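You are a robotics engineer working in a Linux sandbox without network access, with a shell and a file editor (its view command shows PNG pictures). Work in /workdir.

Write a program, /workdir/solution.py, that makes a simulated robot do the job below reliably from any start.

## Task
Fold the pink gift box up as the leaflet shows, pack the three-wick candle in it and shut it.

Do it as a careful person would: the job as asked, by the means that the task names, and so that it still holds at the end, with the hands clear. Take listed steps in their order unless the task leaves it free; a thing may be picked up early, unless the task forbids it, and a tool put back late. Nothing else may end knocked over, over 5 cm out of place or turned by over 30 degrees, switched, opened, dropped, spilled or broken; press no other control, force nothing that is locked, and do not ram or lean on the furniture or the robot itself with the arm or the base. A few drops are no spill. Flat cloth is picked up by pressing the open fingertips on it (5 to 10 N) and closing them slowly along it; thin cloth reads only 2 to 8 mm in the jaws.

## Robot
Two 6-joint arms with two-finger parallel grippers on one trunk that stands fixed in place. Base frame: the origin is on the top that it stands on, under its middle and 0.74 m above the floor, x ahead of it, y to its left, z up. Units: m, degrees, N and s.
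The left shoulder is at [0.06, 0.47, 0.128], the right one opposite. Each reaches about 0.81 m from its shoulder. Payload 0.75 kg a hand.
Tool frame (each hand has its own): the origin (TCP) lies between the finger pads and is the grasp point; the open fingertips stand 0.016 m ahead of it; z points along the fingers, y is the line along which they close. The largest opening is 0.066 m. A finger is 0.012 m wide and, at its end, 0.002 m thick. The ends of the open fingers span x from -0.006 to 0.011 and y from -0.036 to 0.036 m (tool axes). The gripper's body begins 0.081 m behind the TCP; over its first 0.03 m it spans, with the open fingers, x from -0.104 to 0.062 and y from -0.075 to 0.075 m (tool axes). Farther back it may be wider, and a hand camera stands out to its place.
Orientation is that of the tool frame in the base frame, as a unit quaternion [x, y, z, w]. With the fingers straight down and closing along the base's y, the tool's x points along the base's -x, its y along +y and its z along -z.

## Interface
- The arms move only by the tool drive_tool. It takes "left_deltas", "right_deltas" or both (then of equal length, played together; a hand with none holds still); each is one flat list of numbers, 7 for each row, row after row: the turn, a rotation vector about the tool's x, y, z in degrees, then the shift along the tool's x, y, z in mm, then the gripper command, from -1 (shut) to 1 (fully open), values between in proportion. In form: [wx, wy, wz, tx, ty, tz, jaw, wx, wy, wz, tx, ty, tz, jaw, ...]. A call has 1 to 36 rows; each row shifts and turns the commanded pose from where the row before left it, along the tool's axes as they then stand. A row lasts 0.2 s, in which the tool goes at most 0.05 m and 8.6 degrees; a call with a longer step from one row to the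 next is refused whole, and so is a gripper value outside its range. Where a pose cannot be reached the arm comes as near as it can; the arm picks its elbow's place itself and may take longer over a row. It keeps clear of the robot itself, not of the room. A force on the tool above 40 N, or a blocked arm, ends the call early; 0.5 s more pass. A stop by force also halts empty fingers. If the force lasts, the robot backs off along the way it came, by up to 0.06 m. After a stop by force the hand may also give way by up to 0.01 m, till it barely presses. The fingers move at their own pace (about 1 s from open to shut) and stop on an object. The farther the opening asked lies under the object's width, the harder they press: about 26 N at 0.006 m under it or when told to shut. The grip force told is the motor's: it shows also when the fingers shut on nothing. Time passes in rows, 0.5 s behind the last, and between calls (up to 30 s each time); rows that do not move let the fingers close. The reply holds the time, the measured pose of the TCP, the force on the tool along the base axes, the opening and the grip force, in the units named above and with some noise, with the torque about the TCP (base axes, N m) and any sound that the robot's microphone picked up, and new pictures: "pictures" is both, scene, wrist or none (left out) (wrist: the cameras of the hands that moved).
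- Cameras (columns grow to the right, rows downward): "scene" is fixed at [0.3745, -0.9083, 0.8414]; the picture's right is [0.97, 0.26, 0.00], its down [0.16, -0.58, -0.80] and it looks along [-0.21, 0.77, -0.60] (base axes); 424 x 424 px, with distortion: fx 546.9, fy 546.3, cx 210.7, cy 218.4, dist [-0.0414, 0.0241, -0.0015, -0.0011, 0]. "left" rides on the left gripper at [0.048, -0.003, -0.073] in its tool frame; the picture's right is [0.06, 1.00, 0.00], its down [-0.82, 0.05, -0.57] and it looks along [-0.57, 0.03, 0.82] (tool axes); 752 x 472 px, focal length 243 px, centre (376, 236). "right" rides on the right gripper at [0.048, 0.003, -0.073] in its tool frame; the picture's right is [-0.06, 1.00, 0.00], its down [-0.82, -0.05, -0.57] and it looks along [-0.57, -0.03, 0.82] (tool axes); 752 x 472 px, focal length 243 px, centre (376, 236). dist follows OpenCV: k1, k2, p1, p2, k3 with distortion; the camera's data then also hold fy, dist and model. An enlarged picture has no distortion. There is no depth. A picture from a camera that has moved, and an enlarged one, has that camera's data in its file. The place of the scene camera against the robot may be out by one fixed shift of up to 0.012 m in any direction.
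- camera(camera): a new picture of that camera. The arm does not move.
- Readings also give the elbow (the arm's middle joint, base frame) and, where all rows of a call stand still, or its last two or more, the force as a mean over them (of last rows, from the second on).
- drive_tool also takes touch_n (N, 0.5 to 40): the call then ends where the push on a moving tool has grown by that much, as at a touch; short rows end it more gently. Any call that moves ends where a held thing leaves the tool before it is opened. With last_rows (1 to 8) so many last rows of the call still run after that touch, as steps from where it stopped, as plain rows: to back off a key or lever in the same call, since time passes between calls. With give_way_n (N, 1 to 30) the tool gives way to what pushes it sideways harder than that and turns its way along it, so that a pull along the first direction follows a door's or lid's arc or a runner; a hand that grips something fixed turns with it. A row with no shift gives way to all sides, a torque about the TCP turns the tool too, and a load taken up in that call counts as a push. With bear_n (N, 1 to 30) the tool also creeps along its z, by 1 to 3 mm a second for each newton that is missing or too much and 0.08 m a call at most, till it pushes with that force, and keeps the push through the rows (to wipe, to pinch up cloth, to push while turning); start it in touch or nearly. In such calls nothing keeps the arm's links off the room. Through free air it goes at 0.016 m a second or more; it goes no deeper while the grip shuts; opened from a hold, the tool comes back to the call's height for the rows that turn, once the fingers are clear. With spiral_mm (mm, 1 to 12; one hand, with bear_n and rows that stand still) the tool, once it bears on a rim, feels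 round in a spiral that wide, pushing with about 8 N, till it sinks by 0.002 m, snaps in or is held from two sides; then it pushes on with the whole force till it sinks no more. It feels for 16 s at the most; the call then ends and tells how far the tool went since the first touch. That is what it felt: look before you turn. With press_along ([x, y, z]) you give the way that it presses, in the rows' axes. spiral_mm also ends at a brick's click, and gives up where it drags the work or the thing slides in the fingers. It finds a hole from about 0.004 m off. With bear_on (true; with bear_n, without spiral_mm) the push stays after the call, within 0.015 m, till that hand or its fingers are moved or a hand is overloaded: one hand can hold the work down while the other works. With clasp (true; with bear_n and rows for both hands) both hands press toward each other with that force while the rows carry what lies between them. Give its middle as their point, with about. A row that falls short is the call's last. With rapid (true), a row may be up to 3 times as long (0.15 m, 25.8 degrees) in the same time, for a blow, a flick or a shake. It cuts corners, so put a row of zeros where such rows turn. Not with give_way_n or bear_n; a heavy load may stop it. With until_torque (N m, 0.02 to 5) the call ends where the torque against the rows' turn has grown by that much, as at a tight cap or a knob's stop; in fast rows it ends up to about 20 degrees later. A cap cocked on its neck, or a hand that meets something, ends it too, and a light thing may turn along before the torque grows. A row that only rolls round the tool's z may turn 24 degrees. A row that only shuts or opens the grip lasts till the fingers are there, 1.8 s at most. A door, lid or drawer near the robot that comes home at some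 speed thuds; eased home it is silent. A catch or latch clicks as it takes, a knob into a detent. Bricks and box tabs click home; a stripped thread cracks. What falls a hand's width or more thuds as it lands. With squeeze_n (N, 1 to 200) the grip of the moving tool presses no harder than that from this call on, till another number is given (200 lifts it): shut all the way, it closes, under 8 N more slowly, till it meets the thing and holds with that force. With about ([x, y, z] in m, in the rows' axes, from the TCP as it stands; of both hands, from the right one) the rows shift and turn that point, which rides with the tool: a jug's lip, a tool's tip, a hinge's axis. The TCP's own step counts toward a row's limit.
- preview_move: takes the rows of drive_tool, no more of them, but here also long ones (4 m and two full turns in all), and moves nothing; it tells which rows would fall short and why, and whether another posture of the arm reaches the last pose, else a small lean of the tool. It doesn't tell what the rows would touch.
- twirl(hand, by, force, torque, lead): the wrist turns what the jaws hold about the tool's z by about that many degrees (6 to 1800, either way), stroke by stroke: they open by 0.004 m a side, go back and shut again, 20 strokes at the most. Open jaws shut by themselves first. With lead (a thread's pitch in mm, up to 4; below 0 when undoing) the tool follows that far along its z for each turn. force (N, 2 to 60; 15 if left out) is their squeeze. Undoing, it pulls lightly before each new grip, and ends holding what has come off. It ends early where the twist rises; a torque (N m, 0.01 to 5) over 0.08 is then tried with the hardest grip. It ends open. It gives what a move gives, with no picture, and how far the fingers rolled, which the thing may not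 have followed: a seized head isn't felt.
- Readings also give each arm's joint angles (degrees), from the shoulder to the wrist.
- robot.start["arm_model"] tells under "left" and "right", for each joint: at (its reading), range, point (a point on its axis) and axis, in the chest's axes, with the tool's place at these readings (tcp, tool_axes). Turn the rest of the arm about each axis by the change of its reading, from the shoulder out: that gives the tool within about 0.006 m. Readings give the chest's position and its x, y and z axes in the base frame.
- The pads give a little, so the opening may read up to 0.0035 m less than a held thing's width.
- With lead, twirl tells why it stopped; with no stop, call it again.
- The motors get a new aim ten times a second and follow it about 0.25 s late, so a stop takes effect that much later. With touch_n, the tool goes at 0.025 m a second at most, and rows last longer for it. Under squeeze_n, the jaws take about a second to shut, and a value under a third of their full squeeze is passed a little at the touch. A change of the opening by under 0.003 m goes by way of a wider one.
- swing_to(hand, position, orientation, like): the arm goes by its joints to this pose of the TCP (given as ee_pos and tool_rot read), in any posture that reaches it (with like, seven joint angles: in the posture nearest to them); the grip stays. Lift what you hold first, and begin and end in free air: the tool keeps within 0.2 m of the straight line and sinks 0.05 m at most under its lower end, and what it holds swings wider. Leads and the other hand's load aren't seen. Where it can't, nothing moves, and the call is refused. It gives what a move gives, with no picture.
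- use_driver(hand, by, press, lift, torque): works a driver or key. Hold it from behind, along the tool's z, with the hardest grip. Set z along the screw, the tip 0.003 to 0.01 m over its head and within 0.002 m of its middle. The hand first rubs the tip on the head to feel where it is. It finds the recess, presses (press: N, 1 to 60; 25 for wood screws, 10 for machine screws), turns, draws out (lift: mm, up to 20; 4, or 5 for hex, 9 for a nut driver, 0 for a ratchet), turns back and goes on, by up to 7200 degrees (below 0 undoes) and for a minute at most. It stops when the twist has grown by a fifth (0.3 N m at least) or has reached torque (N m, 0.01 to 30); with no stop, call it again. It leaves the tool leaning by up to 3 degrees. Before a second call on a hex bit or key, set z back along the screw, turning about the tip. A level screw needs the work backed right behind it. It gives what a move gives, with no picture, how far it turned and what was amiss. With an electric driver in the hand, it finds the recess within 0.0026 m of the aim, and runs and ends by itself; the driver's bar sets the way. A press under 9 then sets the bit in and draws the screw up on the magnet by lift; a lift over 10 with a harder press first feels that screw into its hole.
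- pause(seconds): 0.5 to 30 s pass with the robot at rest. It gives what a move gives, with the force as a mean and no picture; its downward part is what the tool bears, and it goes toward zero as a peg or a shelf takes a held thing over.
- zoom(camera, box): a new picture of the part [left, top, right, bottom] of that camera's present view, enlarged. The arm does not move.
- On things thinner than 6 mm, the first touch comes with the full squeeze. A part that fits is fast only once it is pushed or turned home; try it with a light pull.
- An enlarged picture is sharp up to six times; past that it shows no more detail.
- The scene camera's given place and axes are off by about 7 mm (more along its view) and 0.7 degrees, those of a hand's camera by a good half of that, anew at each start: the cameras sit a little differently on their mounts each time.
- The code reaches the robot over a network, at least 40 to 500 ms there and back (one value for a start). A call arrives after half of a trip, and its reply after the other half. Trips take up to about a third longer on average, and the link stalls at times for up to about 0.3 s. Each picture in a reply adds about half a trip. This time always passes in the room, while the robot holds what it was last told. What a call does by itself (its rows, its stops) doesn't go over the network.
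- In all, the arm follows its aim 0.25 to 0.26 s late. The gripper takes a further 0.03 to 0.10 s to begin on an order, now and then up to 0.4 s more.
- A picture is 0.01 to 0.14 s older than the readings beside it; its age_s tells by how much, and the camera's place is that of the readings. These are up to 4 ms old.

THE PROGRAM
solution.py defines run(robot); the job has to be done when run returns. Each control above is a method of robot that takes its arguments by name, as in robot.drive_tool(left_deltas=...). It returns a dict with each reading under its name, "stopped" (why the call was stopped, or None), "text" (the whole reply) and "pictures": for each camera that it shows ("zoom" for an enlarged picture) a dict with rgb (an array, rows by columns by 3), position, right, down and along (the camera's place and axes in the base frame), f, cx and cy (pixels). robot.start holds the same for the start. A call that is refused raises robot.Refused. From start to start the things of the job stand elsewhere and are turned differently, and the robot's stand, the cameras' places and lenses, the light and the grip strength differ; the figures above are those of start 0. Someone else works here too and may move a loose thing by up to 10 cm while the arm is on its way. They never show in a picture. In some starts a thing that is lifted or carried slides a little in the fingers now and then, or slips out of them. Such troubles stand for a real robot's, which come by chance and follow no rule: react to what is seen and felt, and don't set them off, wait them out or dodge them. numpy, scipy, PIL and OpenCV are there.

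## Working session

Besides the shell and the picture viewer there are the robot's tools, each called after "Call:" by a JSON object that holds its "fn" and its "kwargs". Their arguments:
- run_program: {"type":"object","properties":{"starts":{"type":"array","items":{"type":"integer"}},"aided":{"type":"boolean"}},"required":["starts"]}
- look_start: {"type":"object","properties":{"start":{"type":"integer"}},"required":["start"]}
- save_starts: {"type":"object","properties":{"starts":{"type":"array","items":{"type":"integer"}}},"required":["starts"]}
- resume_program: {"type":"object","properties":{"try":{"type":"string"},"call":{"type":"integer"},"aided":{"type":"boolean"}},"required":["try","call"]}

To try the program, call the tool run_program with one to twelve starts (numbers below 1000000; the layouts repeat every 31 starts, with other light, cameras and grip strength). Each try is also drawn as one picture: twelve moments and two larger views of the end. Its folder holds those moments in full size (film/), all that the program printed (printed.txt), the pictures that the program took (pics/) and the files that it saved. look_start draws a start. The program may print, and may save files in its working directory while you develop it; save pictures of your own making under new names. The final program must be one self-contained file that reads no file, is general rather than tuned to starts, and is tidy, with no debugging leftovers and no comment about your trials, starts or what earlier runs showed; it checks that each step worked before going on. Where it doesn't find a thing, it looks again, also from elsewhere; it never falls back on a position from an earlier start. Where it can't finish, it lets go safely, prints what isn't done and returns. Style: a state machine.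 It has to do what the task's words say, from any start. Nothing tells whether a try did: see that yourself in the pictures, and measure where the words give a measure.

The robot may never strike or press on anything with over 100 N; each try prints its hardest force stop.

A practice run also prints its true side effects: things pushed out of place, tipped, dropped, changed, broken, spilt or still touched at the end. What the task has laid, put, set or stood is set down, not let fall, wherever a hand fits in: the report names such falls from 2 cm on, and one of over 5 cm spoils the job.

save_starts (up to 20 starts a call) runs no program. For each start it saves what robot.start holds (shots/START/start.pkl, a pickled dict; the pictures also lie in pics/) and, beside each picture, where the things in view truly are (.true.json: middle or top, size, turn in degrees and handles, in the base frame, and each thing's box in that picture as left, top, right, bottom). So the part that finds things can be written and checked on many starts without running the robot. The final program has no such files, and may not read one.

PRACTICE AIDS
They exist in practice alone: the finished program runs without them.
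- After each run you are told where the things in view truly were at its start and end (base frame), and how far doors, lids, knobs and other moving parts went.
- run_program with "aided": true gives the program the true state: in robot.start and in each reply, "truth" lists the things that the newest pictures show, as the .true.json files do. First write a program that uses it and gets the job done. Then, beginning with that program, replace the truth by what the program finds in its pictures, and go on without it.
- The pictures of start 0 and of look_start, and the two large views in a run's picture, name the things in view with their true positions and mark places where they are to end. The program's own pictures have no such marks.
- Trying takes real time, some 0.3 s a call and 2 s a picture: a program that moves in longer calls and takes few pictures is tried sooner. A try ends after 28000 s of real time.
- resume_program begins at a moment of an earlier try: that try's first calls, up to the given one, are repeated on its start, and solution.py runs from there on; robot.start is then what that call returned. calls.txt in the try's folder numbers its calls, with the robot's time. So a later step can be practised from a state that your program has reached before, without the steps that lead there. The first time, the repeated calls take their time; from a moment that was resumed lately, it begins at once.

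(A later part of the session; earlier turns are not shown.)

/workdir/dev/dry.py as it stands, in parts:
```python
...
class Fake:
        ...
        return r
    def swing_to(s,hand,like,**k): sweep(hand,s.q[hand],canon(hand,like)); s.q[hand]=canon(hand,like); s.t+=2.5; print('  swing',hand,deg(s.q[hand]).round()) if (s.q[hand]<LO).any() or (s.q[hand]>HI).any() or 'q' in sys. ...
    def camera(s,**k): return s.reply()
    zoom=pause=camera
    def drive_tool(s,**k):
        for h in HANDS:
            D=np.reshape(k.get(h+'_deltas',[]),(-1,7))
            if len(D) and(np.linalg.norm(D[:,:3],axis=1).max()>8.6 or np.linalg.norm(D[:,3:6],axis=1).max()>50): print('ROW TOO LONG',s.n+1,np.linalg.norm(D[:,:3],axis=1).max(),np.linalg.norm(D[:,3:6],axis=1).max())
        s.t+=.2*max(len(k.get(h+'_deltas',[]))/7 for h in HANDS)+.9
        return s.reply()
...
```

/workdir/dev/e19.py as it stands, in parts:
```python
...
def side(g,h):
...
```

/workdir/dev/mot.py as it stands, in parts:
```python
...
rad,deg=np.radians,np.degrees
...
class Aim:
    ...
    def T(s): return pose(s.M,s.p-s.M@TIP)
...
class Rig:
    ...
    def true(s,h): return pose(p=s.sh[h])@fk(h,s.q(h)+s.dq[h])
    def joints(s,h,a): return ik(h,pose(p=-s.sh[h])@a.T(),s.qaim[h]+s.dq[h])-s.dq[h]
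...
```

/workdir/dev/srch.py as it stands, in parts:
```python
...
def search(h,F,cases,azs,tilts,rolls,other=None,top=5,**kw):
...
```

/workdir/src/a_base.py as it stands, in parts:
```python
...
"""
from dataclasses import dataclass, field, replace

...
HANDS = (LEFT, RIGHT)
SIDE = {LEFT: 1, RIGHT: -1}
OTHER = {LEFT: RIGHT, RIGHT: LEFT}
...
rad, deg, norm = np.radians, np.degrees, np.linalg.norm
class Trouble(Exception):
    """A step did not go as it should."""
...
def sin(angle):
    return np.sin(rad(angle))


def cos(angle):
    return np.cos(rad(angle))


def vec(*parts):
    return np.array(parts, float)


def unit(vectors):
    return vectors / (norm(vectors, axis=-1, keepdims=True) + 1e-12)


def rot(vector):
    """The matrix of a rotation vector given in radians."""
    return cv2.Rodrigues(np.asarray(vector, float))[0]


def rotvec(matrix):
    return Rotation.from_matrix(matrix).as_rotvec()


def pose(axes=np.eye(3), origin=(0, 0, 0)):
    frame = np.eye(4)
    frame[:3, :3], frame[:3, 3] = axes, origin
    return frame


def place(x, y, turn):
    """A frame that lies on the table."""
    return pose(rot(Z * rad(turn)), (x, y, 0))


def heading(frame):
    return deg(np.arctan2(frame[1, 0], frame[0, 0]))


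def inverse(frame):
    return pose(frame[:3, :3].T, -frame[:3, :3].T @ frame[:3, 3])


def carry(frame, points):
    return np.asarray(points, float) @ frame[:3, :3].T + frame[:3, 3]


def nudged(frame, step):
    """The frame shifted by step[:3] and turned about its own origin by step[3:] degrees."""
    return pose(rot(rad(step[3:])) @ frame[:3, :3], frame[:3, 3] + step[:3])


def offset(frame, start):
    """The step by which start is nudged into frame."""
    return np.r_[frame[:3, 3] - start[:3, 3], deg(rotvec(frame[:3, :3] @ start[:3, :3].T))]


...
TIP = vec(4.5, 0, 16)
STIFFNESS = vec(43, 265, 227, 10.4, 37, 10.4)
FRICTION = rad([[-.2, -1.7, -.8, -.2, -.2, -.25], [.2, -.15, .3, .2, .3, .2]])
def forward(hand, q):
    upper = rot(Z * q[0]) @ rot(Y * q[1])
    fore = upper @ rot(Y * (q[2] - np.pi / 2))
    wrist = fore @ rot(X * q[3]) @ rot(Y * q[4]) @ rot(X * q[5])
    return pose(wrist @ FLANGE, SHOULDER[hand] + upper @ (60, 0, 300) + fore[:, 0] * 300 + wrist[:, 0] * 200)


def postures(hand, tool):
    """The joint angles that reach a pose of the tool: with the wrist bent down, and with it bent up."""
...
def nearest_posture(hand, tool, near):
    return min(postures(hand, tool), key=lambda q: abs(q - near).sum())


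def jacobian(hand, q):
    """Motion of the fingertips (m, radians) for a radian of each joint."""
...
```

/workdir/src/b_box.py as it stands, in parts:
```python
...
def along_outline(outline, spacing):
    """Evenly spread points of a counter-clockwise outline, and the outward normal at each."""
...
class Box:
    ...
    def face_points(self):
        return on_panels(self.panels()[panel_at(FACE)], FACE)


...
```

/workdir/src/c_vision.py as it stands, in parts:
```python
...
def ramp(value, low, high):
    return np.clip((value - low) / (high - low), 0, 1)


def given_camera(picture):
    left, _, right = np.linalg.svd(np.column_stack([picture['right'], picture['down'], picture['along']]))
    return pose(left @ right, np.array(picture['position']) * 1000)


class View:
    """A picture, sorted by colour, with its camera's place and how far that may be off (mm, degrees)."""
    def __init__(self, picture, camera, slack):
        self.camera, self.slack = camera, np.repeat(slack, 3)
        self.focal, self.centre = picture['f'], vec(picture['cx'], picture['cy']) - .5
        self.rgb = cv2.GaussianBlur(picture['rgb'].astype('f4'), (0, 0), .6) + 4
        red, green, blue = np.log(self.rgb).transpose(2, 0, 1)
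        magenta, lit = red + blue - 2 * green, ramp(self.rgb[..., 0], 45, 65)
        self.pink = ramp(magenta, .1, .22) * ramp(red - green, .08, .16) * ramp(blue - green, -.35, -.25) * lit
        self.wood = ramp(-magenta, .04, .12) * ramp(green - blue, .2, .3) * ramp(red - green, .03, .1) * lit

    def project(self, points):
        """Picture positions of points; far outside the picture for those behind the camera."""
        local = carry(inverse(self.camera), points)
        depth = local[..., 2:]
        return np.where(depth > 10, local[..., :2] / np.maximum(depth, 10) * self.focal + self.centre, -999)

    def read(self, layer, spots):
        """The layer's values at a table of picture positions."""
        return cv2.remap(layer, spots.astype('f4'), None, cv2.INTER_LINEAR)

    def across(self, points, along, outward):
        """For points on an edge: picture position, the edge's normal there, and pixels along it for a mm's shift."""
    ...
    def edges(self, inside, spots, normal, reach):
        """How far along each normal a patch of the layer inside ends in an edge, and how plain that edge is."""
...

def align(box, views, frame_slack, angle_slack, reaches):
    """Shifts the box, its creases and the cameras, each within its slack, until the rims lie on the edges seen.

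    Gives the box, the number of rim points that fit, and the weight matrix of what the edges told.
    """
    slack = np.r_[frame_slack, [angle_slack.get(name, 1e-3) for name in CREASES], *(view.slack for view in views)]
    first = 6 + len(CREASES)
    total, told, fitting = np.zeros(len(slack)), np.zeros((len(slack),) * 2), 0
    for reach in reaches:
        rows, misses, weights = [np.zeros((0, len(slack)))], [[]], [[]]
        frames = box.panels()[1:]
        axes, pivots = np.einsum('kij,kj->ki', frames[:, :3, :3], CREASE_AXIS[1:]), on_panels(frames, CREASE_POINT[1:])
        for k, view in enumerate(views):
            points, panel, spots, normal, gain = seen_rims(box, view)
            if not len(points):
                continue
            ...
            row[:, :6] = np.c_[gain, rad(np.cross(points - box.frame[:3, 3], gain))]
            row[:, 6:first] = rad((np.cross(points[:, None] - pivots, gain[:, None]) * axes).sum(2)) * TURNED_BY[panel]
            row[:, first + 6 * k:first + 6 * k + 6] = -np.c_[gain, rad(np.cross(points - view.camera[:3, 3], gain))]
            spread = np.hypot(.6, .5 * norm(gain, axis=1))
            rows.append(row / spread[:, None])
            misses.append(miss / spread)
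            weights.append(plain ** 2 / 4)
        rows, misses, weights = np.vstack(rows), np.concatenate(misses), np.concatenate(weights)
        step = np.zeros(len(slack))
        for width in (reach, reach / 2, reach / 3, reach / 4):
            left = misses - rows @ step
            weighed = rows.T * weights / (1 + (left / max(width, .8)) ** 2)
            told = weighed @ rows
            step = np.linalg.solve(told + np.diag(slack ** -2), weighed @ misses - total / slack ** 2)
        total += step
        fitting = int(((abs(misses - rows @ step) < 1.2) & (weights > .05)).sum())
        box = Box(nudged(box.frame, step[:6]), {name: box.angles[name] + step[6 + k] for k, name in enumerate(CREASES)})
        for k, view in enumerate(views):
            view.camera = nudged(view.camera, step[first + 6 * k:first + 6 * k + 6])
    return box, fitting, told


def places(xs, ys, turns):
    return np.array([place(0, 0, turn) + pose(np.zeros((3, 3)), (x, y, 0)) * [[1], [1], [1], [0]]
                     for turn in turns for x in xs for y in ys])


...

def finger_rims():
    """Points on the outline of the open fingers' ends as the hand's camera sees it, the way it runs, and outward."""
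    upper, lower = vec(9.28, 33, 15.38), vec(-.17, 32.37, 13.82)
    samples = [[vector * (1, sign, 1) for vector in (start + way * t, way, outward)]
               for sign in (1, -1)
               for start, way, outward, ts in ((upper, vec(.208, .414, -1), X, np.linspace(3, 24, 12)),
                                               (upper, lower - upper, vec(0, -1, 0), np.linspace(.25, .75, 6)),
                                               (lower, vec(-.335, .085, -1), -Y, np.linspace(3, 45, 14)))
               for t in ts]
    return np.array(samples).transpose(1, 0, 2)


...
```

View /workdir/pics/m1.png

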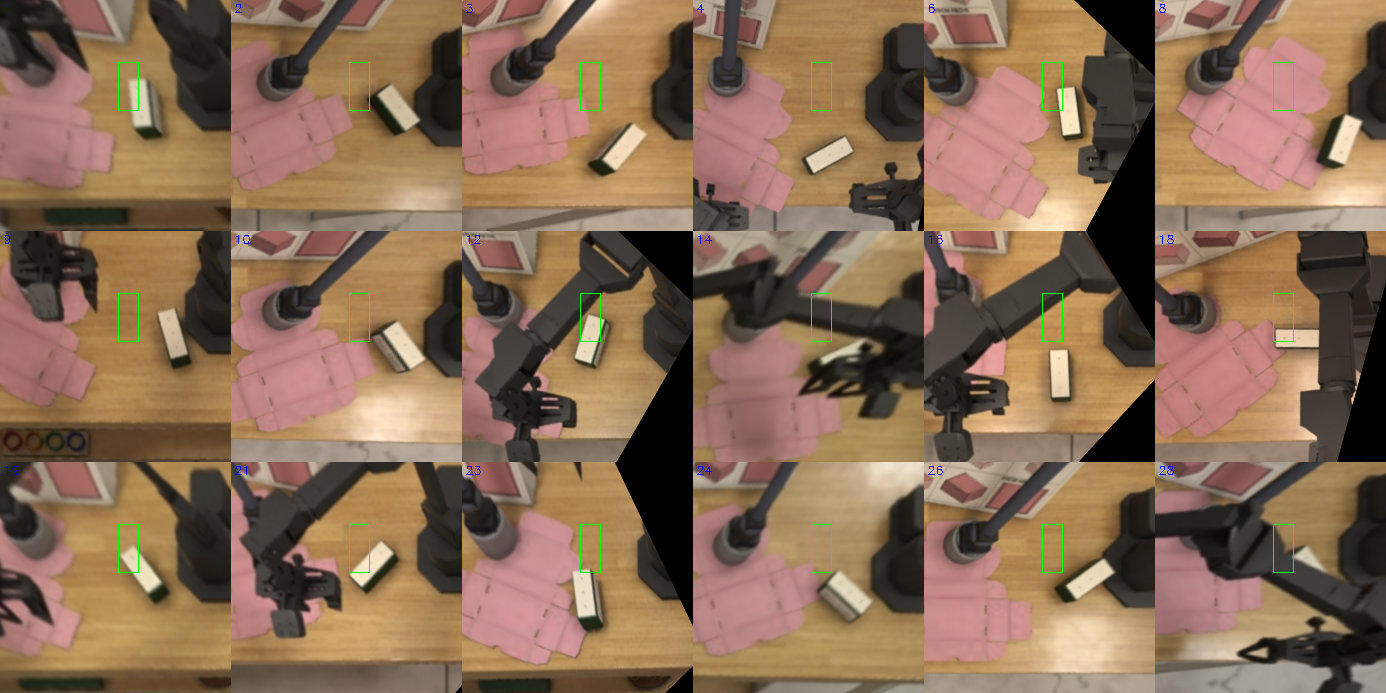

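```bash
cd /workdir/src; python3 - <<'E'
s=open('c_vision.py').read()
s=s.replace('''* ramp(red - green, .03, .1) * lit
''','''* ramp(red - green, .03, .1) * lit
        self.wax = (ramp(blue - green, -.33, -.25) * ramp(-magenta, -.14, -.08) * ramp(green - red, -.22, -.16)
                    * ramp(self.rgb[..., 1], 105, 135))
''')
a=s.index('def places('); b=s.index('def finger_rims')
s=s[:a]+'''def places_around(frame, reach, step, turn, turn_step):
    """A grid of frames on the table round the given one."""
    shifts = np.arange(-(reach // step), reach // step + 1) * step
    grid = np.stack(np.meshgrid(frame[0, 3] + shifts, frame[1, 3] + shifts), -1).reshape(-1, 2)
    turns = heading(frame) + np.arange(-(turn // turn_step), turn // turn_step + 1) * turn_step
    frames = np.repeat([place(0, 0, angle) for angle in turns], len(grid), 0)
    frames[:, :2, 3] = np.tile(grid, (len(turns), 1))
    return frames


def best_place(frames, points, weights, views, layers):
    """Of many frames, the one that puts the weighted points on the highest values of the views' layers."""
    scores = []
    for batch in np.array_split(frames, len(frames) // 500 + 1):
        spread = points @ batch[:, :3, :3].transpose(0, 2, 1) + batch[:, None, :3, 3]
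        scores.append(sum(view.read(layer, view.project(spread)) @ weights for view, layer in zip(views, layers)))
    return frames[np.concatenate(scores).argmax()]


def search_box(box, views, reach, turn):
    """Finds the box, with its creases as they are, within reach and turn of where it is taken to be."""
    points = Box(np.eye(4), box.angles).face_points()
    layers = [cv2.GaussianBlur(view.pink - view.wood, (0, 0), 2) for view in views]
    frame = box.frame
    for grid, some in (((reach, 16, turn, 8), points[::4]), ((16, 4, 8, 2), points[::2])):
        frame = best_place(places_around(frame, *grid), some, np.ones(len(some)), views, layers)
    return Box(frame, box.angles)


def oblong(length, width, spacing):
    """Points and normals round an oblong whose length lies along v."""
    return along_outline(vec((1, -1), (1, 1), (-1, 1), (-1, -1)) * (width / 2, length / 2), spacing)


WAX_RIM, WAX_NORMAL = oblong(CANDLE[0] - 4, CANDLE[1] - 4, 4)


def search_candle(near, views, reach):
    """The likeliest frame of the candle's top, which is a white oblong with a dark border, at the height of near."""
    inside, border = oblong(105, 30, 15)[0], oblong(131, 58, 15)[0]
    points = np.vstack([inside, border]) + Z * near[2, 3]
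    weights = np.r_[np.full(len(inside), 1 / len(inside)), np.full(len(border), -1 / len(border))]
    layers = [cv2.GaussianBlur(view.wax, (0, 0), 1.5) for view in views]
    frame = near
    for grid in ((reach, 8, 90, 10), (10, 2, 10, 2)):
        frame = best_place(places_around(frame, *grid), points, weights, views, layers)
    return nudged(frame, np.r_[Z * near[2, 3], 0, 0, 0])


def align_candle(top, views, slack):
    """Fits the frame of the candle's top to the edges seen; None if too little of it shows."""
    total, slack = np.zeros(6), vec(*slack)
    for reach in (14, 9, 6, 4, 3, 2):
        points, outward = carry(top, WAX_RIM), WAX_NORMAL @ top[:3, :3].T
        rows, misses, weights = [], [], []
        for view in views:
            spots, normal, gain = view.across(points, np.cross(top[:3, 2], outward), outward)
            miss, plain = view.edges(view.wax, spots, normal, reach)
            spread = np.hypot(.6, norm(gain, axis=1))
            rows.append(np.c_[gain, rad(np.cross(points - top[:3, 3], gain))] / spread[:, None])
            misses.append(miss / spread)
            weights.append(plain ** 2 * (view.read(view.rgb, (spots + normal * (miss[:, None] + 1.5))[None])[0, :, 0]
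                                         < .8 * view.read(view.rgb, (spots + normal * (miss[:, None] - 2))[None])[0, :, 0]))
        rows, misses, weights = np.vstack(rows), np.concatenate(misses), np.concatenate(weights)
        step = robust_step(rows, misses, weights, reach, total, slack)[0]
        total += step
        top = nudged(top, step)
    fits = ((abs(misses - rows @ step) < 1.5) & (weights > .3)).reshape(len(views), -1).any(0)
    ends = abs(WAX_NORMAL[:, 1]) > .5
    return top if fits[ends].mean() > .3 and fits[~ends].mean() > .4 else None


'''+s[b:]
s=s.replace('''        step = np.zeros(len(slack))
        for width in (reach, reach / 2, reach / 3, reach / 4):
            left = misses - rows @ step
            weighed = rows.T * weights / (1 + (left / max(width, .8)) ** 2)
            told = weighed @ rows
            step = np.linalg.solve(told + np.diag(slack ** -2), weighed @ misses - total / slack ** 2)
''','''        step, told = robust_step(rows, misses, weights, reach, total, slack)
''')
s=s.replace('''def align(box''','''def robust_step(rows, misses, weights, reach, total, slack):
    """The step that best makes up for the misses, outliers apart, with total + step held within slack of zero.

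    Gives the step and the weight matrix of what the misses told about it.
    """
    step = np.zeros(len(slack))
    for width in (reach, reach / 2, reach / 3, reach / 4):
        weighed = rows.T * weights / (1 + ((misses - rows @ step) / max(width, .8)) ** 2)
        step = np.linalg.solve(weighed @ rows + np.diag(slack ** -2), weighed @ misses - total / slack ** 2)
    return step, weighed @ rows


def align(box''')
s=s.replace("total, told, fitting = np.zeros(len(slack)), np.zeros((len(slack),) * 2), 0","total = np.zeros(len(slack))")
open('c_vision.py','w').write(s)
E
cat > /tmp/t4.py <<'E'
for f in('a_base','b_box','c_vision'): exec(open(f'/workdir/src/{f}.py').read())
import pickle,json,glob,time
np.set_printoptions(precision=1,suppress=True,linewidth=170)
for i in range(40):
    s=pickle.load(open(f'/workdir/shots/{i}/start.pkl','rb')); t=json.load(open(glob.glob(f'/workdir/shots/{i}/pics/*scene.true.json')[0]))
    c=[x for x in t if 'candle' in x['name']]; b=t[0]
    p=s['pictures']['scene']; v=View(p,given_camera(p),(7,.7)); t0=time.time()
    B=search_box(Box(place(200,0,0),FLAT),[v],200,180); t1=time.time()
    C=search_candle(pose(origin=(130,200,34)),[v],200); A=align_candle(C,[v],(20,20,1,.5,.5,10))
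    if c: T=place(c[0]['centre'][0]*1000,c[0]['centre'][1]*1000,c[0]['yaw']-90)
    e=lambda C:np.r_[(C-T)[:2,3],(heading(C)-heading(T)+90)%180-90].round() if C is not None and c else None
    print(i,offset(B.frame,place(b['centre'][0]*1000,b['centre'][1]*1000,b['yaw']-90))[[0,1,5]].round(),e(C),e(A),end=' | ' if i%2==0 else '\n')
print(t1-t0,time.time()-t1)
E
python3 /tmp/t4.py
```

```text
Traceback (most recent call last):
  File "/tmp/t4.py", line 6, in <module>
    c=[x for x in t if 'candle' in x['name']]; b=t[0]
                                   ~^^^^^^^^
TypeError: string indices must be integers, not 'str'
```

```bash
cd /workdir; sed -i "s/^    c=\[x for x in t if/    t=t['things']; c=[x for x in t if/" /tmp/t4.py; python3 /tmp/t4.py
```

```text
0 [-2. -3.  0.] [ 117. -234.   66.] None | 1 [-24.  -3.   0.] [-21.  -1.   0.] [-20.  -1.  -0.]
2 [12. 11. -1.] [19.  6.  0.] [20.  6.  0.] | 3 [ 1. 20.  1.] [ 3. 19.  0.] [ 1. 21.  1.]
4 [  2. -14.  -0.] [  3. -19.  -1.] [  0. -17.  -1.] | 5 [  5. -13.   0.] [ 0. -9. -1.] [-0. -9. -0.]
6 [ 23. -17.   0.] [ 24. -15.   1.] [ 23. -15.   0.] | 7 [ 1. 18.  0.] [ 1. 19. -4.] None
8 [-1. 28.  1.] [-1. 33.  2.] [-1. 33.  0.] | 9 [-44.   6.  -0.] [-44.  13.  -1.] [-43.  13.  -1.]
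10 [ 8. 23. -1.] [15. 29. -1.] [14. 28. -0.] | 11 [  2. -11.   1.] [-5. -8.  2.] [-4. -7.  1.]
12 [ 8. 11.  0.] [7. 7. 0.] [ 6.  7. -0.] | 13 [-37.  -9.   1.] [-41.  -1.   1.] [-41.  -0.   0.]
14 [40. 19. -1.] [42. 19.  0.] None | 15 [-5. 25.  1.] [-6. 25.  0.] None
16 [-13.  -4.  -1.] [-11.  -2.   0.] [-11.  -1.   0.] | 17 [ 5. -5. -0.] [ 2. -3.  0.] [ 2. -2. -1.]
18 [16. 12.  1.] [13.  5.  1.] [12. -1.  0.] | 19 [ 6. -1.  1.] [ 6. -2.  0.] [ 6. -1.  1.]
20 [-2. -1. -1.] [ 62. -17. -16.] [ 62. -18. -11.] | 21 [-22.  14.   0.] [-21.  18.   0.] [-20.  18.   1.]
22 [-6. 15.  0.] [-11.  23.   5.] [-15.  24.   6.] | 23 [ 3. -4.  1.] [ 0. -8. -1.] [-2. -7. -1.]
24 [22. -7. -2.] [24. -4. -4.] [25. -5. -3.] | 25 [  5. -10.  -1.] [ 2. -3.  0.] None
26 [13. -3.  0.] [18. -7.  0.] [17. -6.  0.] | 27 [22. 14.  1.] [25. 29. -4.] None
28 [-21.   4.   0.] [ 157. -200.   59.] None | 29 [-30. -22.   1.] [-26. -15.   0.] [-27. -15.  -0.]
30 [-21.   2.  -1.] [-25.   8.  -2.] None | 31 [ 42. -23.   0.] [ 71. -40.  38.] None
32 [-12. -15.  -1.] [ 211. -295.  -84.] None | 33 [-16.  -5.  -1.] None None
34 [9. 4. 1.] [13.  3.  0.] [12.  4.  1.] | 35 [-10. -14.  -0.] [-18. -11.   3.] [-16. -18.   1.]
36 [-15.  -1.   0.] [-14.  -1.  -3.] [-14.  -1.  -2.] | 37 [-13.   3.   0.] [-12.   3.   1.] [-13.   3.  -0.]
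38 [ 17. -30.   0.] [ 295. -227.   80.] None | 39 [ -1. -12.   1.] [ -1. -13.   2.] [ -2. -12.   2.]
0.6266984939575195 0.4540274143218994
```

```bash
cd /workdir; cat runs/062_start29/log.txt | sed 's/  */ /g; s/\[ /[/g' | cut -c1-170 | head -90
```

```text
#8 dragged [9.0, -9.8, 12.2] l [15 126 2] e [7.5 0.9 -1.2] g0 |10,-2,2 y-3 t0
#8 dragged [-1.0, -8.8, 9.6] r [-7 132 2] e [0.7 6.8 -1.3] g0 |10,-2,2 y-3 t0
[199. -11.] 5.0
#16 level 1.6 -0.9 r [74 109 2] e [0.4 0.6 -0.5] g64 |-1,0,2 y0 t0
#18 shut r [74 107 1] e [-0. 1.6 0.1] g57 |-0,-1,2 y0 t0
#19 top r [72 98 15] e [-2.2 1.7 -3.3] g42 fearR8 |-2,-1,2 y0 t0
#22 free r [75 115 62] e [-0.1 1.7 -5.7] g66 fearR8 |-0,0,2 y-0 t0
#27 shut r [73 108 1] e [-0.6 3. 0.3] g57 fearR8 |-1,-2,2 y-1 t0
 #28 F r [-4. -21. 16.]
#28 top r [73 100 17] e [-0.6 3.5 -1. ] g47 fearR47 |-3,4,2 y-0 t0
#31 free r [73 118 61] e [-0.3 1. -6.1] g66 fearR20 |0,0,2 y0 t0
#40 pinch r [79 93 10] e [1.4 -1.4 -0.5] g2 fearR47 |-0,0,2 y0 t0
#44 138 r [38 97 22] e [-2.5 -0.7 1.5] g2 fearL-3 fearR-26 front139 |-1,-2,2 y2 t0
#47 free r [55 138 103] e [-0.5 1.1 -1. ] g30 fearL-1 fearR2 front74 |0,0,2 y0 t0
#52 grab r [55 38 29] e [0.5 0.4 1. ] g2 front90 |1,-1,2 y-0 t0
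#59 level 1.7 -0.8 r [-77 108 2] e [-2.9 -0.5 -0.4] g66 fearL-1 fearR2 front74 bearR1 |0,0,2 y-0 t0
#61 shut r [-77 104 0] e [-2.7 -1.1 -0.5] g58 fearL-1 fearR2 front74 bearR1 |0,0,2 y-0 t0
#62 top r [-81 92 14] e [-7.2 -4.9 -5.3] g38 fearL-1 fearR2 front74 bearR6 |-1,-1,2 y-2 t0
#65 free r [-74 112 64] e [-1.5 -0.8 -3.5] g66 fearL-1 fearR2 front74 bearR6 |0,-0,2 y0 t0
#70 shut r [-74 105 0] e [-0.2 -0.2 -0.4] g56 fearL-1 fearR2 front74 bearR6 |0,-0,2 y0 t0
#71 top r [-78 97 17] e [-3.7 1.3 -1.2] g50 fearL-1 fearR2 front74 bearR47 |0,1,2 y-1 t0
#74 free r [-74 113 64] e [0.1 -1.1 -3.2] g66 fearL-1 fearR2 front74 bearR19 |0,0,2 y0 t0
#83 pinch r [-76 94 12] e [2.1 -0.2 1.4] g2 fearL-1 fearR2 front74 bearR48 |1,1,2 y0 t0
#87 138 r [-42 99 22] e [-1.6 1.5 0.5] g2 fearL-1 fearR2 front74 bearR-13 back136 |-2,-1,2 y1 t0
#94 press 150 6 [-1.9, -8.3, 12.2] [-11.8, -12.2, 15.0] r [-27 46 27] e [-7.7 2.2 -0. ] g0 fearL-1 fearR2 front74 bearL-9 bearR-10 back135 |3,-0,2 y-1 t0
 #95 F r [-17. -19. 29.]
#95 press 164 11 [-0.2, -10.7, 23.2] [-16.8, -18.9, 29.0] r [-24 46 23] e [-11.1 2.9 5.4] g0 fearL-1 fearR2 front74 bearL-9 bearR-26 back149 |3,-0,2 y-1 t0
#101 free r [-17 216 111] e [-1.1 3.3 -2.2] g0 fearL-1 fearR2 front73 bearL-16 bearR-13 back86 |0,0,2 y-0 t0
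#106 grab r [51 43 21] e [-3.3 5.5 -8. ] g2 front89 back82 |-3,-8,2 y1 t0
#109 over l [35 60 23] e [2.2 1.5 -0.5] g0 fearL167 fearR2 front89 bearL-16 bearR-13 back82 |-2,-1,2 y2 t0
#111 free l [27 129 72] e [-0.6 -1.1 -1.6] g0 fearL88 fearR2 front89 bearL-16 bearR-13 back82 |-2,-1,2 y2 t0
#113 over l [-43 54 25] e [-2.5 -0.9 -1.1] g0 fearL88 fearR2 front89 bearL151 bearR-13 back71 |-1,-2,2 y2 t0
#115 free l [-32 130 76] e [-0.8 -0.3 -0.8] g0 fearL88 fearR2 front89 bearL78 bearR-13 back71 |-1,-2,2 y2 t0
#122 grab l [54 38 28] e [-0.2 -0.4 -0.1] g2 front89 back72 |-3,2,2 y1 t0
#124 over r [34 58 26] e [1.2 0.4 1.7] g0 fearL87 fearR166 front89 bearL78 bearR-13 back72 |0,0,2 y0 t0
#126 free r [27 132 71] e [-0.7 1.8 -3. ] g0 fearL87 fearR86 front89 bearL78 bearR-13 back72 |0,1,2 y0 t0
#128 over r [-46 53 29] e [-0.5 -2. 1.7] g0 fearL87 fearR86 front90 bearL78 bearR-13 back73 |0,2,2 y-1 t0
#130 free r [-33 130 82] e [2.4 -0.4 1. ] g0 fearL87 fearR86 front89 bearL78 bearR-13 back72 |0,2,2 y-1 t0
#132 push r [-23 106 104] e [2.5 -0.4 1.5] g0 fearL87 fearR86 front93 bearL78 bearR-13 back93 wingR37 lid9 |1,3,5 y-1 t3
#134 free r [3 198 123] e [2.8 -2. 3. ] g0 fearL87 fearR86 front90 bearL78 bearR-13 back87 wingR16 lid2 |1,3,2 y-1 t0
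#136 tilted r [16 198 25] e [0.5 2.3 0.5] g50 fearR86 front75 bearR-13 back83 |-5,3,16 y0 t14
#137 under r [17 167 21] e [1. -1.1 -0.2] g50 fearR86 front74 bearR-13 back83 |-5,2,17 y0 t15
#138 down r [16 155 65] e [0.2 0.8 -1.3] g50 fearR86 front89 outerR22 topR7 innerR6 bearR-13 back82 |-5,5,2 y0 t0
#139 (86, 8, 7, 34, 1) r [5 70 106] e [-0.3 -0.7 -0.5] g40 fearR89 front88 outerR84 topR6 innerR6 bearR-13 back80 |-5,5,2 y0 t0
#140 (90, 55, 9, 36, 2) r [2 31 80] e [-0.2 -1.1 -2.6] g40 fearR90 front89 outerR90 topR49 innerR13 bearR-13 back80 |-5,5,2 y0 t0
#141 back r [13 198 67] e [2. -1.8 -0.4] g50 fearR86 front89 outerR47 topR22 innerR2 bearR-13 back81 |-5,6,2 y0 t0
#142 (86, 50, 6, 33, 1) r [4 87 72] e [1.3 0.8 -2.9] g50 fearR90 front89 outerR90 topR42 innerR7 bearR-13 back80 |0,0,2 y0 t0
#143 (90, 70, 10, 35, 2) r [5 73 57] e [2.5 0.5 -3. ] g50 fearR90 front89 outerR90 topR58 innerR26 bearR-13 back80 |0,0,2 y0 t0
#144 (90, 90, 12, 37, 2, 0, 48) r [5 72 44] e [2.6 3.3 -2.5] g48 fearR89 front89 outerR89 topR76 innerR32 bearR-13 back82 |1,-0,2 y0 t0
#145 (90, 90, 30, 39, 2, 0, 44) r [7 72 33] e [4.2 3.6 -3.4] g44 fearR89 front89 outerR87 topR87 innerR40 bearR-13 back83 |1,-0,2 y0 t0
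#146 (48, 37) r [6 73 25] e [3.1 1. -2.1] g36 fearR89 front89 outerR88 topR89 innerR51 bearR-13 back83 |1,-0,2 y0 t0
STOPPED 147 stopped in row 2 (right hand): the held thing left the tool; the commanded pose is now the measured one
#147 (64, 28) r [6 77 20] e [-0. 0. 0.] g31 fearR89 front89 outerR88 topR94 innerR58 bearR-13 back85 |1,-0,2 y0 t0
STOPPED 148 stopped in row 2 (right hand): the held thing left the tool; the commanded pose is now the measured one
#148 (76, 20) r [5 80 20] e [0. 0. 0.] g20 fearR89 front89 outerR88 topR80 innerR85 bearR-13 back86 |1,1,2 y-1 t0
#149 (90, 10) r [6 83 20] e [3. -2.7 4.5] g10 fearR90 front89 outerR90 topR70 innerR107 bearR-13 back86 |2,1,1 y-1 t0
#150 (90, 0) r [5 84 19] e [2.6 -1.9 3.2] g8 fearR90 front89 outerR90 topR78 innerR102 bearR-13 back86 |2,1,2 y-1 t0
#151 free r [5 85 108] e [2.4 -0.4 1.8] g40 fearR90 front89 outerR90 topR78 innerR101 bearR-13 back85 |2,1,2 y-1 t0
#160 grab r [54 39 25] e [0. 1.3 -3.9] g2 front90 back85 |0,-1,2 y1 t0
#162 tilted l [16 196 25] e [-0.3 0.7 0.7] g50 fearL87 front83 bearL78 back85 |0,0,15 y1 t8
#163 under l [18 168 21] e [1.8 0.1 0.7] g50 fearL87 front83 bearL78 back85 |1,-0,16 y1 t8
#164 down l [16 153 67] e [-0.5 -0.4 1.1] g50 innerL7 topL8 outerL24 fearL87 front90 bearL78 back85 |1,-3,2 y1 t0
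#165 (86, 8, 7, 34, 1) l [4 70 105] e [-0.6 -0.3 -1.2] g40 innerL5 topL6 outerL85 fearL89 front90 bearL88 back85 |1,-3,2 y1 t0
#166 (90, 55, 9, 36, 2) l [3 33 81] e [0.1 0.5 -2. ] g40 innerL13 topL47 outerL90 fearL90 front90 bearL90 back85 |1,-3,2 y1 t0
#167 back l [12 199 68] e [1.1 -0.9 0.7] g50 innerL2 topL22 outerL47 fearL88 front90 bearL80 back83 |1,-3,2 y1 t0
#168 (86, 50, 6, 33, 1) l [4 88 72] e [1.6 1.8 -2.1] g49 innerL7 topL38 outerL90 fearL90 front90 bearL90 back83 |-1,-1,2 y1 t0
#169 (90, 70, 10, 35, 2) l [4 74 58] e [1.6 2. -2.2] g49 innerL10 topL69 outerL90 fearL90 front90 bearL90 back83 |-1,-1,2 y1 t0
#170 (90, 90, 12, 37, 2, 0, 48) l [5 72 43] e [2. 2.8 -2.9] g48 innerL16 topL88 outerL90 fearL90 front90 bearL90 back84 |-1,-1,2 y1 t0
#171 (90, 90, 30, 39, 2, 0, 44) l [5 72 34] e [2.5 3.7 -2.3] g44 innerL31 topL92 outerL90 fearL90 front90 bearL90 back84 |-1,-1,2 y1 t0
#172 (48, 37) l [4 71 26] e [1.6 -1. -0.9] g37 innerL39 topL96 outerL89 fearL89 front90 bearL89 back85 |-1,-1,2 y1 t0
STOPPED 173 stopped in row 2 (left hand): the held thing left the tool; the commanded pose is now the measured one
#173 (64, 28) l [4 75 21] e [0. 0. 0.] g31 innerL52 topL98 outerL90 fearL90 front90 bearL90 back86 |-0,-1,2 y1 t0
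#174 (76, 20) l [5 77 21] e [2.1 -3.1 3.9] g21 innerL64 topL96 outerL89 fearL89 front90 bearL89 back86 |1,-2,2 y1 t0
#175 (90, 10) l [4 80 23] e [1.8 -5. 7.1] g14 innerL97 topL74 outerL89 fearL90 front90 bearL89 back86 |-0,-1,2 y0 t0
#176 (90, 0) l [5 82 23] e [2.4 -3.5 6.9] g8 innerL110 topL70 outerL90 fearL90 front90 bearL90 back86 |1,-2,2 y0 t0
#177 free l [5 83 113] e [2.2 -2. 6.8] g41 innerL109 topL70 outerL90 fearL90 front90 bearL90 back86 |1,-2,2 y1 t0
```

```bash
cd /workdir/src; cat > d_rig.py <<'E'
# ------------------------------------------------------------------------------------------------------ motion

def tool_axes(along, toward):
    """Tool axes with z along the first vector and x as near as can be to the second."""
    z = unit(np.asarray(along, float))
    x = unit(toward - z * (z @ toward))
    return np.column_stack([x, np.cross(z, x), z])


def lean(frontward, outward, camera=180):
    """Fingers down, the wrist leaning to the front and outward, the hand's camera on the side of this azimuth."""
    return tool_axes((-np.tan(rad(frontward)), -np.tan(rad(outward)), -1), vec(cos(camera), sin(camera), 0))


def slant(azimuth, tilt, roll):
    """Fingers down, the wrist leaning toward an azimuth, then rolled from where the camera is on that side."""
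    return rot(Z * rad(azimuth)) @ rot(Y * rad(tilt)) @ np.diag([1., -1, -1]) @ rot(Z * rad(roll))


@dataclass
class Aim:
    """The place between the fingertips, the tool's axes, the opening, and the force and torque (N m) to exert."""
    point: np.ndarray
    axes: np.ndarray
    gap: float
    push: np.ndarray = (0, 0, 0)
    twist: np.ndarray = (0, 0, 0)

    def __post_init__(self):
        self.point, self.push, self.twist = vec(*self.point), vec(*self.push), vec(*self.twist)

    def tool(self):
        return pose(self.axes, self.point - self.axes @ TIP)

    def but(self, **changes):
        return replace(self, **changes)

    def by(self, *shift):
        return self.but(point=self.point + shift)

    def drawn_back(self, distance):
        return self.by(*-distance * self.axes[:, 2])

    def pressing(self, force):
        return self.but(push=-force * Z, twist=(0, 0, 0))

    def toward(self, other, share):
        point, gap, push, twist = (getattr(self, name) * (1 - share) + getattr(other, name) * share
                                   for name in ('point', 'gap', 'push', 'twist'))
        return Aim(point, self.axes @ rot(rotvec(self.axes.T @ other.axes) * share), gap, push, twist)

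    def of(self, hand):
        """The same aim for that hand: mirrored if it is the right one."""
        mirror = np.diag([1., SIDE[hand], 1])
        return Aim(mirror @ self.point, mirror @ self.axes @ mirror, self.gap, mirror @ self.push,
                   SIDE[hand] * mirror @ self.twist)

    def within(self, frame):
        axes = frame[:3, :3]
        return Aim(carry(frame, self.point), axes @ self.axes, self.gap, axes @ self.push, axes @ self.twist)

    def rows_to(self, other, step, turn):
        """How many rows the way to the other aim takes."""
        return int(np.ceil(max(1, norm(other.point - self.point) / step, norm(other.push - self.push) / 2,
                               abs(other.gap - self.gap) / max(step / 2, 5),
                               deg(norm(rotvec(self.axes.T @ other.axes))) / turn)))


class Arm:
    """One arm: its readings, how they are off, and what it was last told."""

    def __init__(self, hand, start):
        self.hand = hand
        self.bias, self.shift, self.friction = np.zeros(6), np.zeros(3), FRICTION.copy()
        self.take(start)
        self.mount = inverse(self.reading) @ given_camera(start['pictures'][hand])
        self.settle(min(66, self.opening))

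    def take(self, reply):
        hand, sign = self.hand, -SIDE[self.hand]
        self.reading = pose(Rotation.from_quat(reply[f'{hand}_tool_rot']).as_matrix(),
                            np.array(reply[f'{hand}_ee_pos']) * 1000)
        angles = rad(np.delete(reply[f'{hand}_joint angles'], 2)) * (sign, 1, 1, sign, 1, sign)
        self.q = nearest_posture(hand, self.reading, angles)
        self.opening = reply[f'{hand}_opening'] * 1000

    def tool(self, q=None):
        """The true pose of the tool at these joint readings, or at the present ones."""
        return pose(origin=self.shift) @ forward(self.hand, (self.q if q is None else q) + self.bias)

    def settle(self, gap):
        """Takes the place where the arm stands for its aim, as the robot does after a stop."""
        tool = self.tool()
        self.command, self.goal, self.lead = self.reading, self.q, np.full(6, .5)
        self.aim = Aim(carry(tool, TIP), tool[:3, :3], gap)

    def joints_for(self, aim, near):
        return nearest_posture(self.hand, pose(origin=-self.shift) @ aim.tool(), near + self.bias) - self.bias

    def step_to(self, aim):
        """The change of the commanded pose that brings the soft joints to the aim against friction and load."""
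        q = self.joints_for(aim, self.goal)
        motion = jacobian(self.hand, q)
        self.lead = np.clip(self.lead + (q - self.goal) / rad(.12), 0, 1)
        if aim.push[2] < -4.5:
            self.lead[1:3] = motion[2, 1:3] < 0
        low, high = self.friction
        before = self.command
        self.goal, self.aim = q, aim
        self.command = forward(self.hand, q + low + (high - low) * self.lead
                               + motion.T @ np.r_[aim.push, aim.twist] / STIFFNESS)
        return inverse(before) @ self.command

    def learn_friction(self, goals):
        """After a free move through these goals, moves the friction's limits by what each joint fell short."""
        run = np.zeros(6)
        for change in np.diff(goals, axis=0):
            run = np.where(change * run < 0, 0, run) + change
        short = np.clip(self.goal - self.q, -rad(.6), rad(.6))
        for joint in np.flatnonzero(abs(run) > rad(1)):
            self.friction[int(run[joint] > 0), joint] += .4 * short[joint]


class Mover:
    """Moves the arms through aims that are given in a working frame, as for the left hand."""

    def __init__(self, robot):
        self.robot = robot
        self.arms = {hand: Arm(hand, robot.start) for hand in HANDS}
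        self.frame = np.eye(4)
        self.heard = ''
        self.stops = 0

    def call(self, control, **arguments):
        try:
            reply = getattr(self.robot, control)(**arguments)
        except self.robot.Refused as refusal:
            raise Trouble(f'{control} was refused: {refusal}')
        for hand, arm in self.arms.items():
            if f'{hand}_ee_pos' in reply:
                arm.take(reply)
        self.heard += ''.join(line for line in reply['text'].split('\n') if 'heard' in line)
        return reply

    def now(self, hand):
        return self.arms[hand].aim.within(inverse(self.frame)).of(hand)

    def reached(self, hand):
        """Where the hand truly is, as an aim."""
        arm = self.arms[hand]
        tool = inverse(self.frame) @ arm.tool()
        return Aim(carry(tool, TIP), tool[:3, :3], arm.opening).of(hand)

    def placed(self, hand, aim):
        return aim.of(hand).within(self.frame)

    def swing(self, hand, aim, wrist_up=False):
        """Goes to a pose in free air by the joints."""
        arm, aim, sign = self.arms[hand], self.placed(hand, aim), -SIDE[hand]
        options = postures(hand, aim.tool())
        q = arm.joints_for(aim, options[1] if wrist_up else min(options, key=lambda option: abs(option[3])))
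        command = forward(hand, q)
        reply = self.call('swing_to', hand=hand, position=(command[:3, 3] / 1000).tolist(),
                          orientation=Rotation.from_matrix(command[:3, :3]).as_quat().tolist(),
                          like=np.insert(deg(q) * (sign, 1, 1, sign, 1, sign), 2, 0).tolist())
        if reply['stopped']:
            arm.settle(arm.aim.gap)
            raise Trouble(reply['stopped'])
        arm.command, arm.goal, arm.lead, arm.aim = command, q, np.full(6, .5), aim.but(gap=arm.aim.gap)

    def path(self, hand, aims, step=25, turn=6):
        """One aim in the base frame for each row of the way through the aims."""
        way, start = [], self.arms[hand].aim
        for aim in aims:
            end = self.placed(hand, aim)
            count = start.rows_to(end, step, turn)
            way += [start.toward(end, (k + 1) / count) for k in range(count)]
            start = end
        return way

    def play(self, ways, free=False, **options):
        """Drives each hand along its way; after a stop, goes on from where the hands stand."""
        length = max(map(len, ways.values()))
        ways = {hand: way + way[-1:] * (length - len(way)) for hand, way in ways.items()}
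        rows, origin = {hand: [] for hand in ways}, []
        goals = {hand: [self.arms[hand].goal] for hand in ways}
        for index in range(length):
            steps = {hand: self.arms[hand].step_to(way[index]) for hand, way in ways.items()}
            parts = 1 + int(max(max(norm(s[:3, 3]) / 48, deg(norm(rotvec(s[:3, :3]))) / 8.4) for s in steps.values()))
            origin += [index] * parts
            for hand, step in steps.items():
                turn, jaw = rotvec(step[:3, :3]) / parts, np.clip(ways[hand][index].gap / 33 - 1, -1, 1)
                rows[hand] += [[*deg(turn), *rot(-turn * k) @ step[:3, 3] / parts, jaw] for k in range(parts)]
                goals[hand].append(self.arms[hand].goal)
        for first in range(0, len(origin), 36):
            reply = self.call('drive_tool', **options,
                              **{f'{hand}_deltas': np.ravel(rows[hand][first:first + 36]).tolist() for hand in ways})
            if reply['stopped']:
                row = re.search(r'row (\d+)', reply['stopped'])
                index = origin[min(first + int(row[1]) - 1, len(origin) - 1)] if row else length - 1
                for hand, way in ways.items():
                    self.arms[hand].settle(way[index].gap)
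                self.stops += 1 if 'left the tool' in reply['stopped'] else 3
                if self.stops > 8:
                    raise Trouble(reply['stopped'])
                if index + 1 < length:
                    return self.play({hand: way[index + 1:] for hand, way in ways.items()}, **options)
                return reply
        for hand in ways if free else ():
            self.arms[hand].learn_friction(goals[hand])
        return reply

    def go(self, hand, *aims, step=25, turn=6, **options):
        return self.play({hand: self.path(hand, aims, step, turn)}, **options)

    def go_both(self, aims, step=25):
        self.play({hand: self.path(hand, [aim], step) for hand, aim in aims.items()})

    def glide(self, hand, *aims):
        """Goes through free air, easing in at the end."""
        *way, end = self.path(hand, aims, 30, 7)
        last = way[-1] if way else self.arms[hand].aim
        self.play({hand: way + [last.toward(end, share) for share in (.6, .9, 1)]}, free=True)

    def work(self, hand, *aims, step=8, turn=4):
        """Moves one hand while the other, which holds the card, takes up its push."""
        way, holder = self.path(hand, aims, step, turn), self.arms[OTHER[hand]].aim
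        counter = [-.8 * aim.push * (1, 1, 0) for aim in way]
        self.play({hand: way, OTHER[hand]: [
            holder.but(push=force + holder.push * Z, twist=np.cross(aim.point - holder.point, force) * Z / 1000)
            for aim, force in zip(way, counter)]})

    def ride(self, aims, goal):
        """Slides the box, which the hands hold at these aims, from the working frame to the goal."""
        start, step = self.frame, offset(goal, self.frame)
        count = 1 + int(max(norm(step[:3]) / 14, abs(step[5]) / 4,
                            *(self.now(hand).rows_to(aim, 14, 4) for hand, aim in aims.items())))
        ways = {hand: [self.now(hand).toward(aim, share).of(hand).within(nudged(start, step * share))
                       for share in np.linspace(0, 1, count + 1)[1:]] for hand, aim in aims.items()}
        self.frame = goal
        self.play(ways)

    def touch(self, hand, aim):
        """Goes down from the aim until a fingertip stands."""
        depth = 0
        while depth > -7:
            self.go(hand, aim.by(0, 0, depth).pressing(5), step=4)
            before, depth = depth, self.reached(hand).point[2] - aim.point[2]
            if depth > before - 1.2:
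                return
        raise Trouble('the fingertip found nothing to stand on')

    def lift_off(self, hand, rise, *then):
        """Takes the push off a fingertip where it has got to, lifts it, and goes on by these shifts."""
        aim = self.now(hand).pressing(0)
        aim = aim.but(point=(*self.reached(hand).point[:2], aim.point[2]))
        self.go(hand, aim, aim.by(0, 0, 12), step=12)
        self.go(hand, aim.by(0, 0, rise), *(aim.by(0, 0, rise).by(*shift) for shift in then))


E
sed -i 's/^from dataclasses import dataclass, field, replace/import re\nfrom dataclasses import dataclass, replace/' a_base.py; grep -rhi "stopped" /workdir/runs/*/log.txt | sed -E 's/^STOPPED [0-9]+ //; s/[0-9]+(\.[0-9]+)?/N/g' | cut -c1-200 | sort | uniq -c | sort -rn | head
```

```text
      7 stopped in row N (right hand): the force on the tool passed its limit at N N (the readings are from after the stop); the commanded pose is now the measured one
      7 stopped in row N (left hand): the force on the tool passed its limit at N N (the readings are from after the stop); the commanded pose is now the measured one
      5 STOPPED stopped in row N (left hand): the force on the tool passed its limit at N N (the readings are from after the stop); the commanded pose is now the measured one
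      4 STOPPED stopped in row N (left hand): the force on the tool passed its limit at N N (the readings
      3 STOPPED stopped in row N (right hand): the force on the tool passed its limit at N N (the reading
      2 stopped in row N (right hand): the held thing left the tool; the commanded pose is now the measured one
      2 STOPPED stopped in row N (right hand): the held thing left the tool; the commanded pose is now the
      1 stopped in row N (right hand): the arm was blocked; the commanded pose is now the measured one
      1 stopped in row N (left hand): the held thing left the tool; the commanded pose is now the measured one
      1 STOPPED stopped in row N (right hand): the arm was blocked; the commanded pose is now the measured
```

```bash
cd /workdir; cat > /tmp/t5.py <<'E'
for f in('a_base','b_box','c_vision'): exec(open(f'/workdir/src/{f}.py').read())
import pickle,json,glob
ims=[]
for i in range(31):
    s=pickle.load(open(f'/workdir/shots/{i}/start.pkl','rb')); b=json.load(open(glob.glob(f'/workdir/shots/{i}/pics/*scene.true.json')[0]))['things'][0]
    p=s['pictures']['scene']; v=View(p,given_camera(p),(7,.7)); T=place(b['centre'][0]*1000,b['centre'][1]*1000,b['yaw']-90)
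    B=search_box(Box(T,FLAT),[v],64,8); d=B.frame[:3,3]-T[:3,3]
    G=np.stack([*np.mgrid[230:400:2.,-330:330:3.],np.zeros((85,220))],-1); im=v.read(v.rgb,v.project(G+d)).clip(0,255).astype('u1')
    im[35,::4]=(0,255,0); cv2.putText(im,str(i),(3,12),0,.4,(0,0,255)); ims.append(im)
ims+=[im*0]*4
cv2.imwrite('/workdir/pics/m1.png',np.vstack([np.hstack(ims[i:i+5]) for i in range(0,35,5)])[...,::-1])
E
python3 /tmp/t5.py
```

```text
(no output)
```

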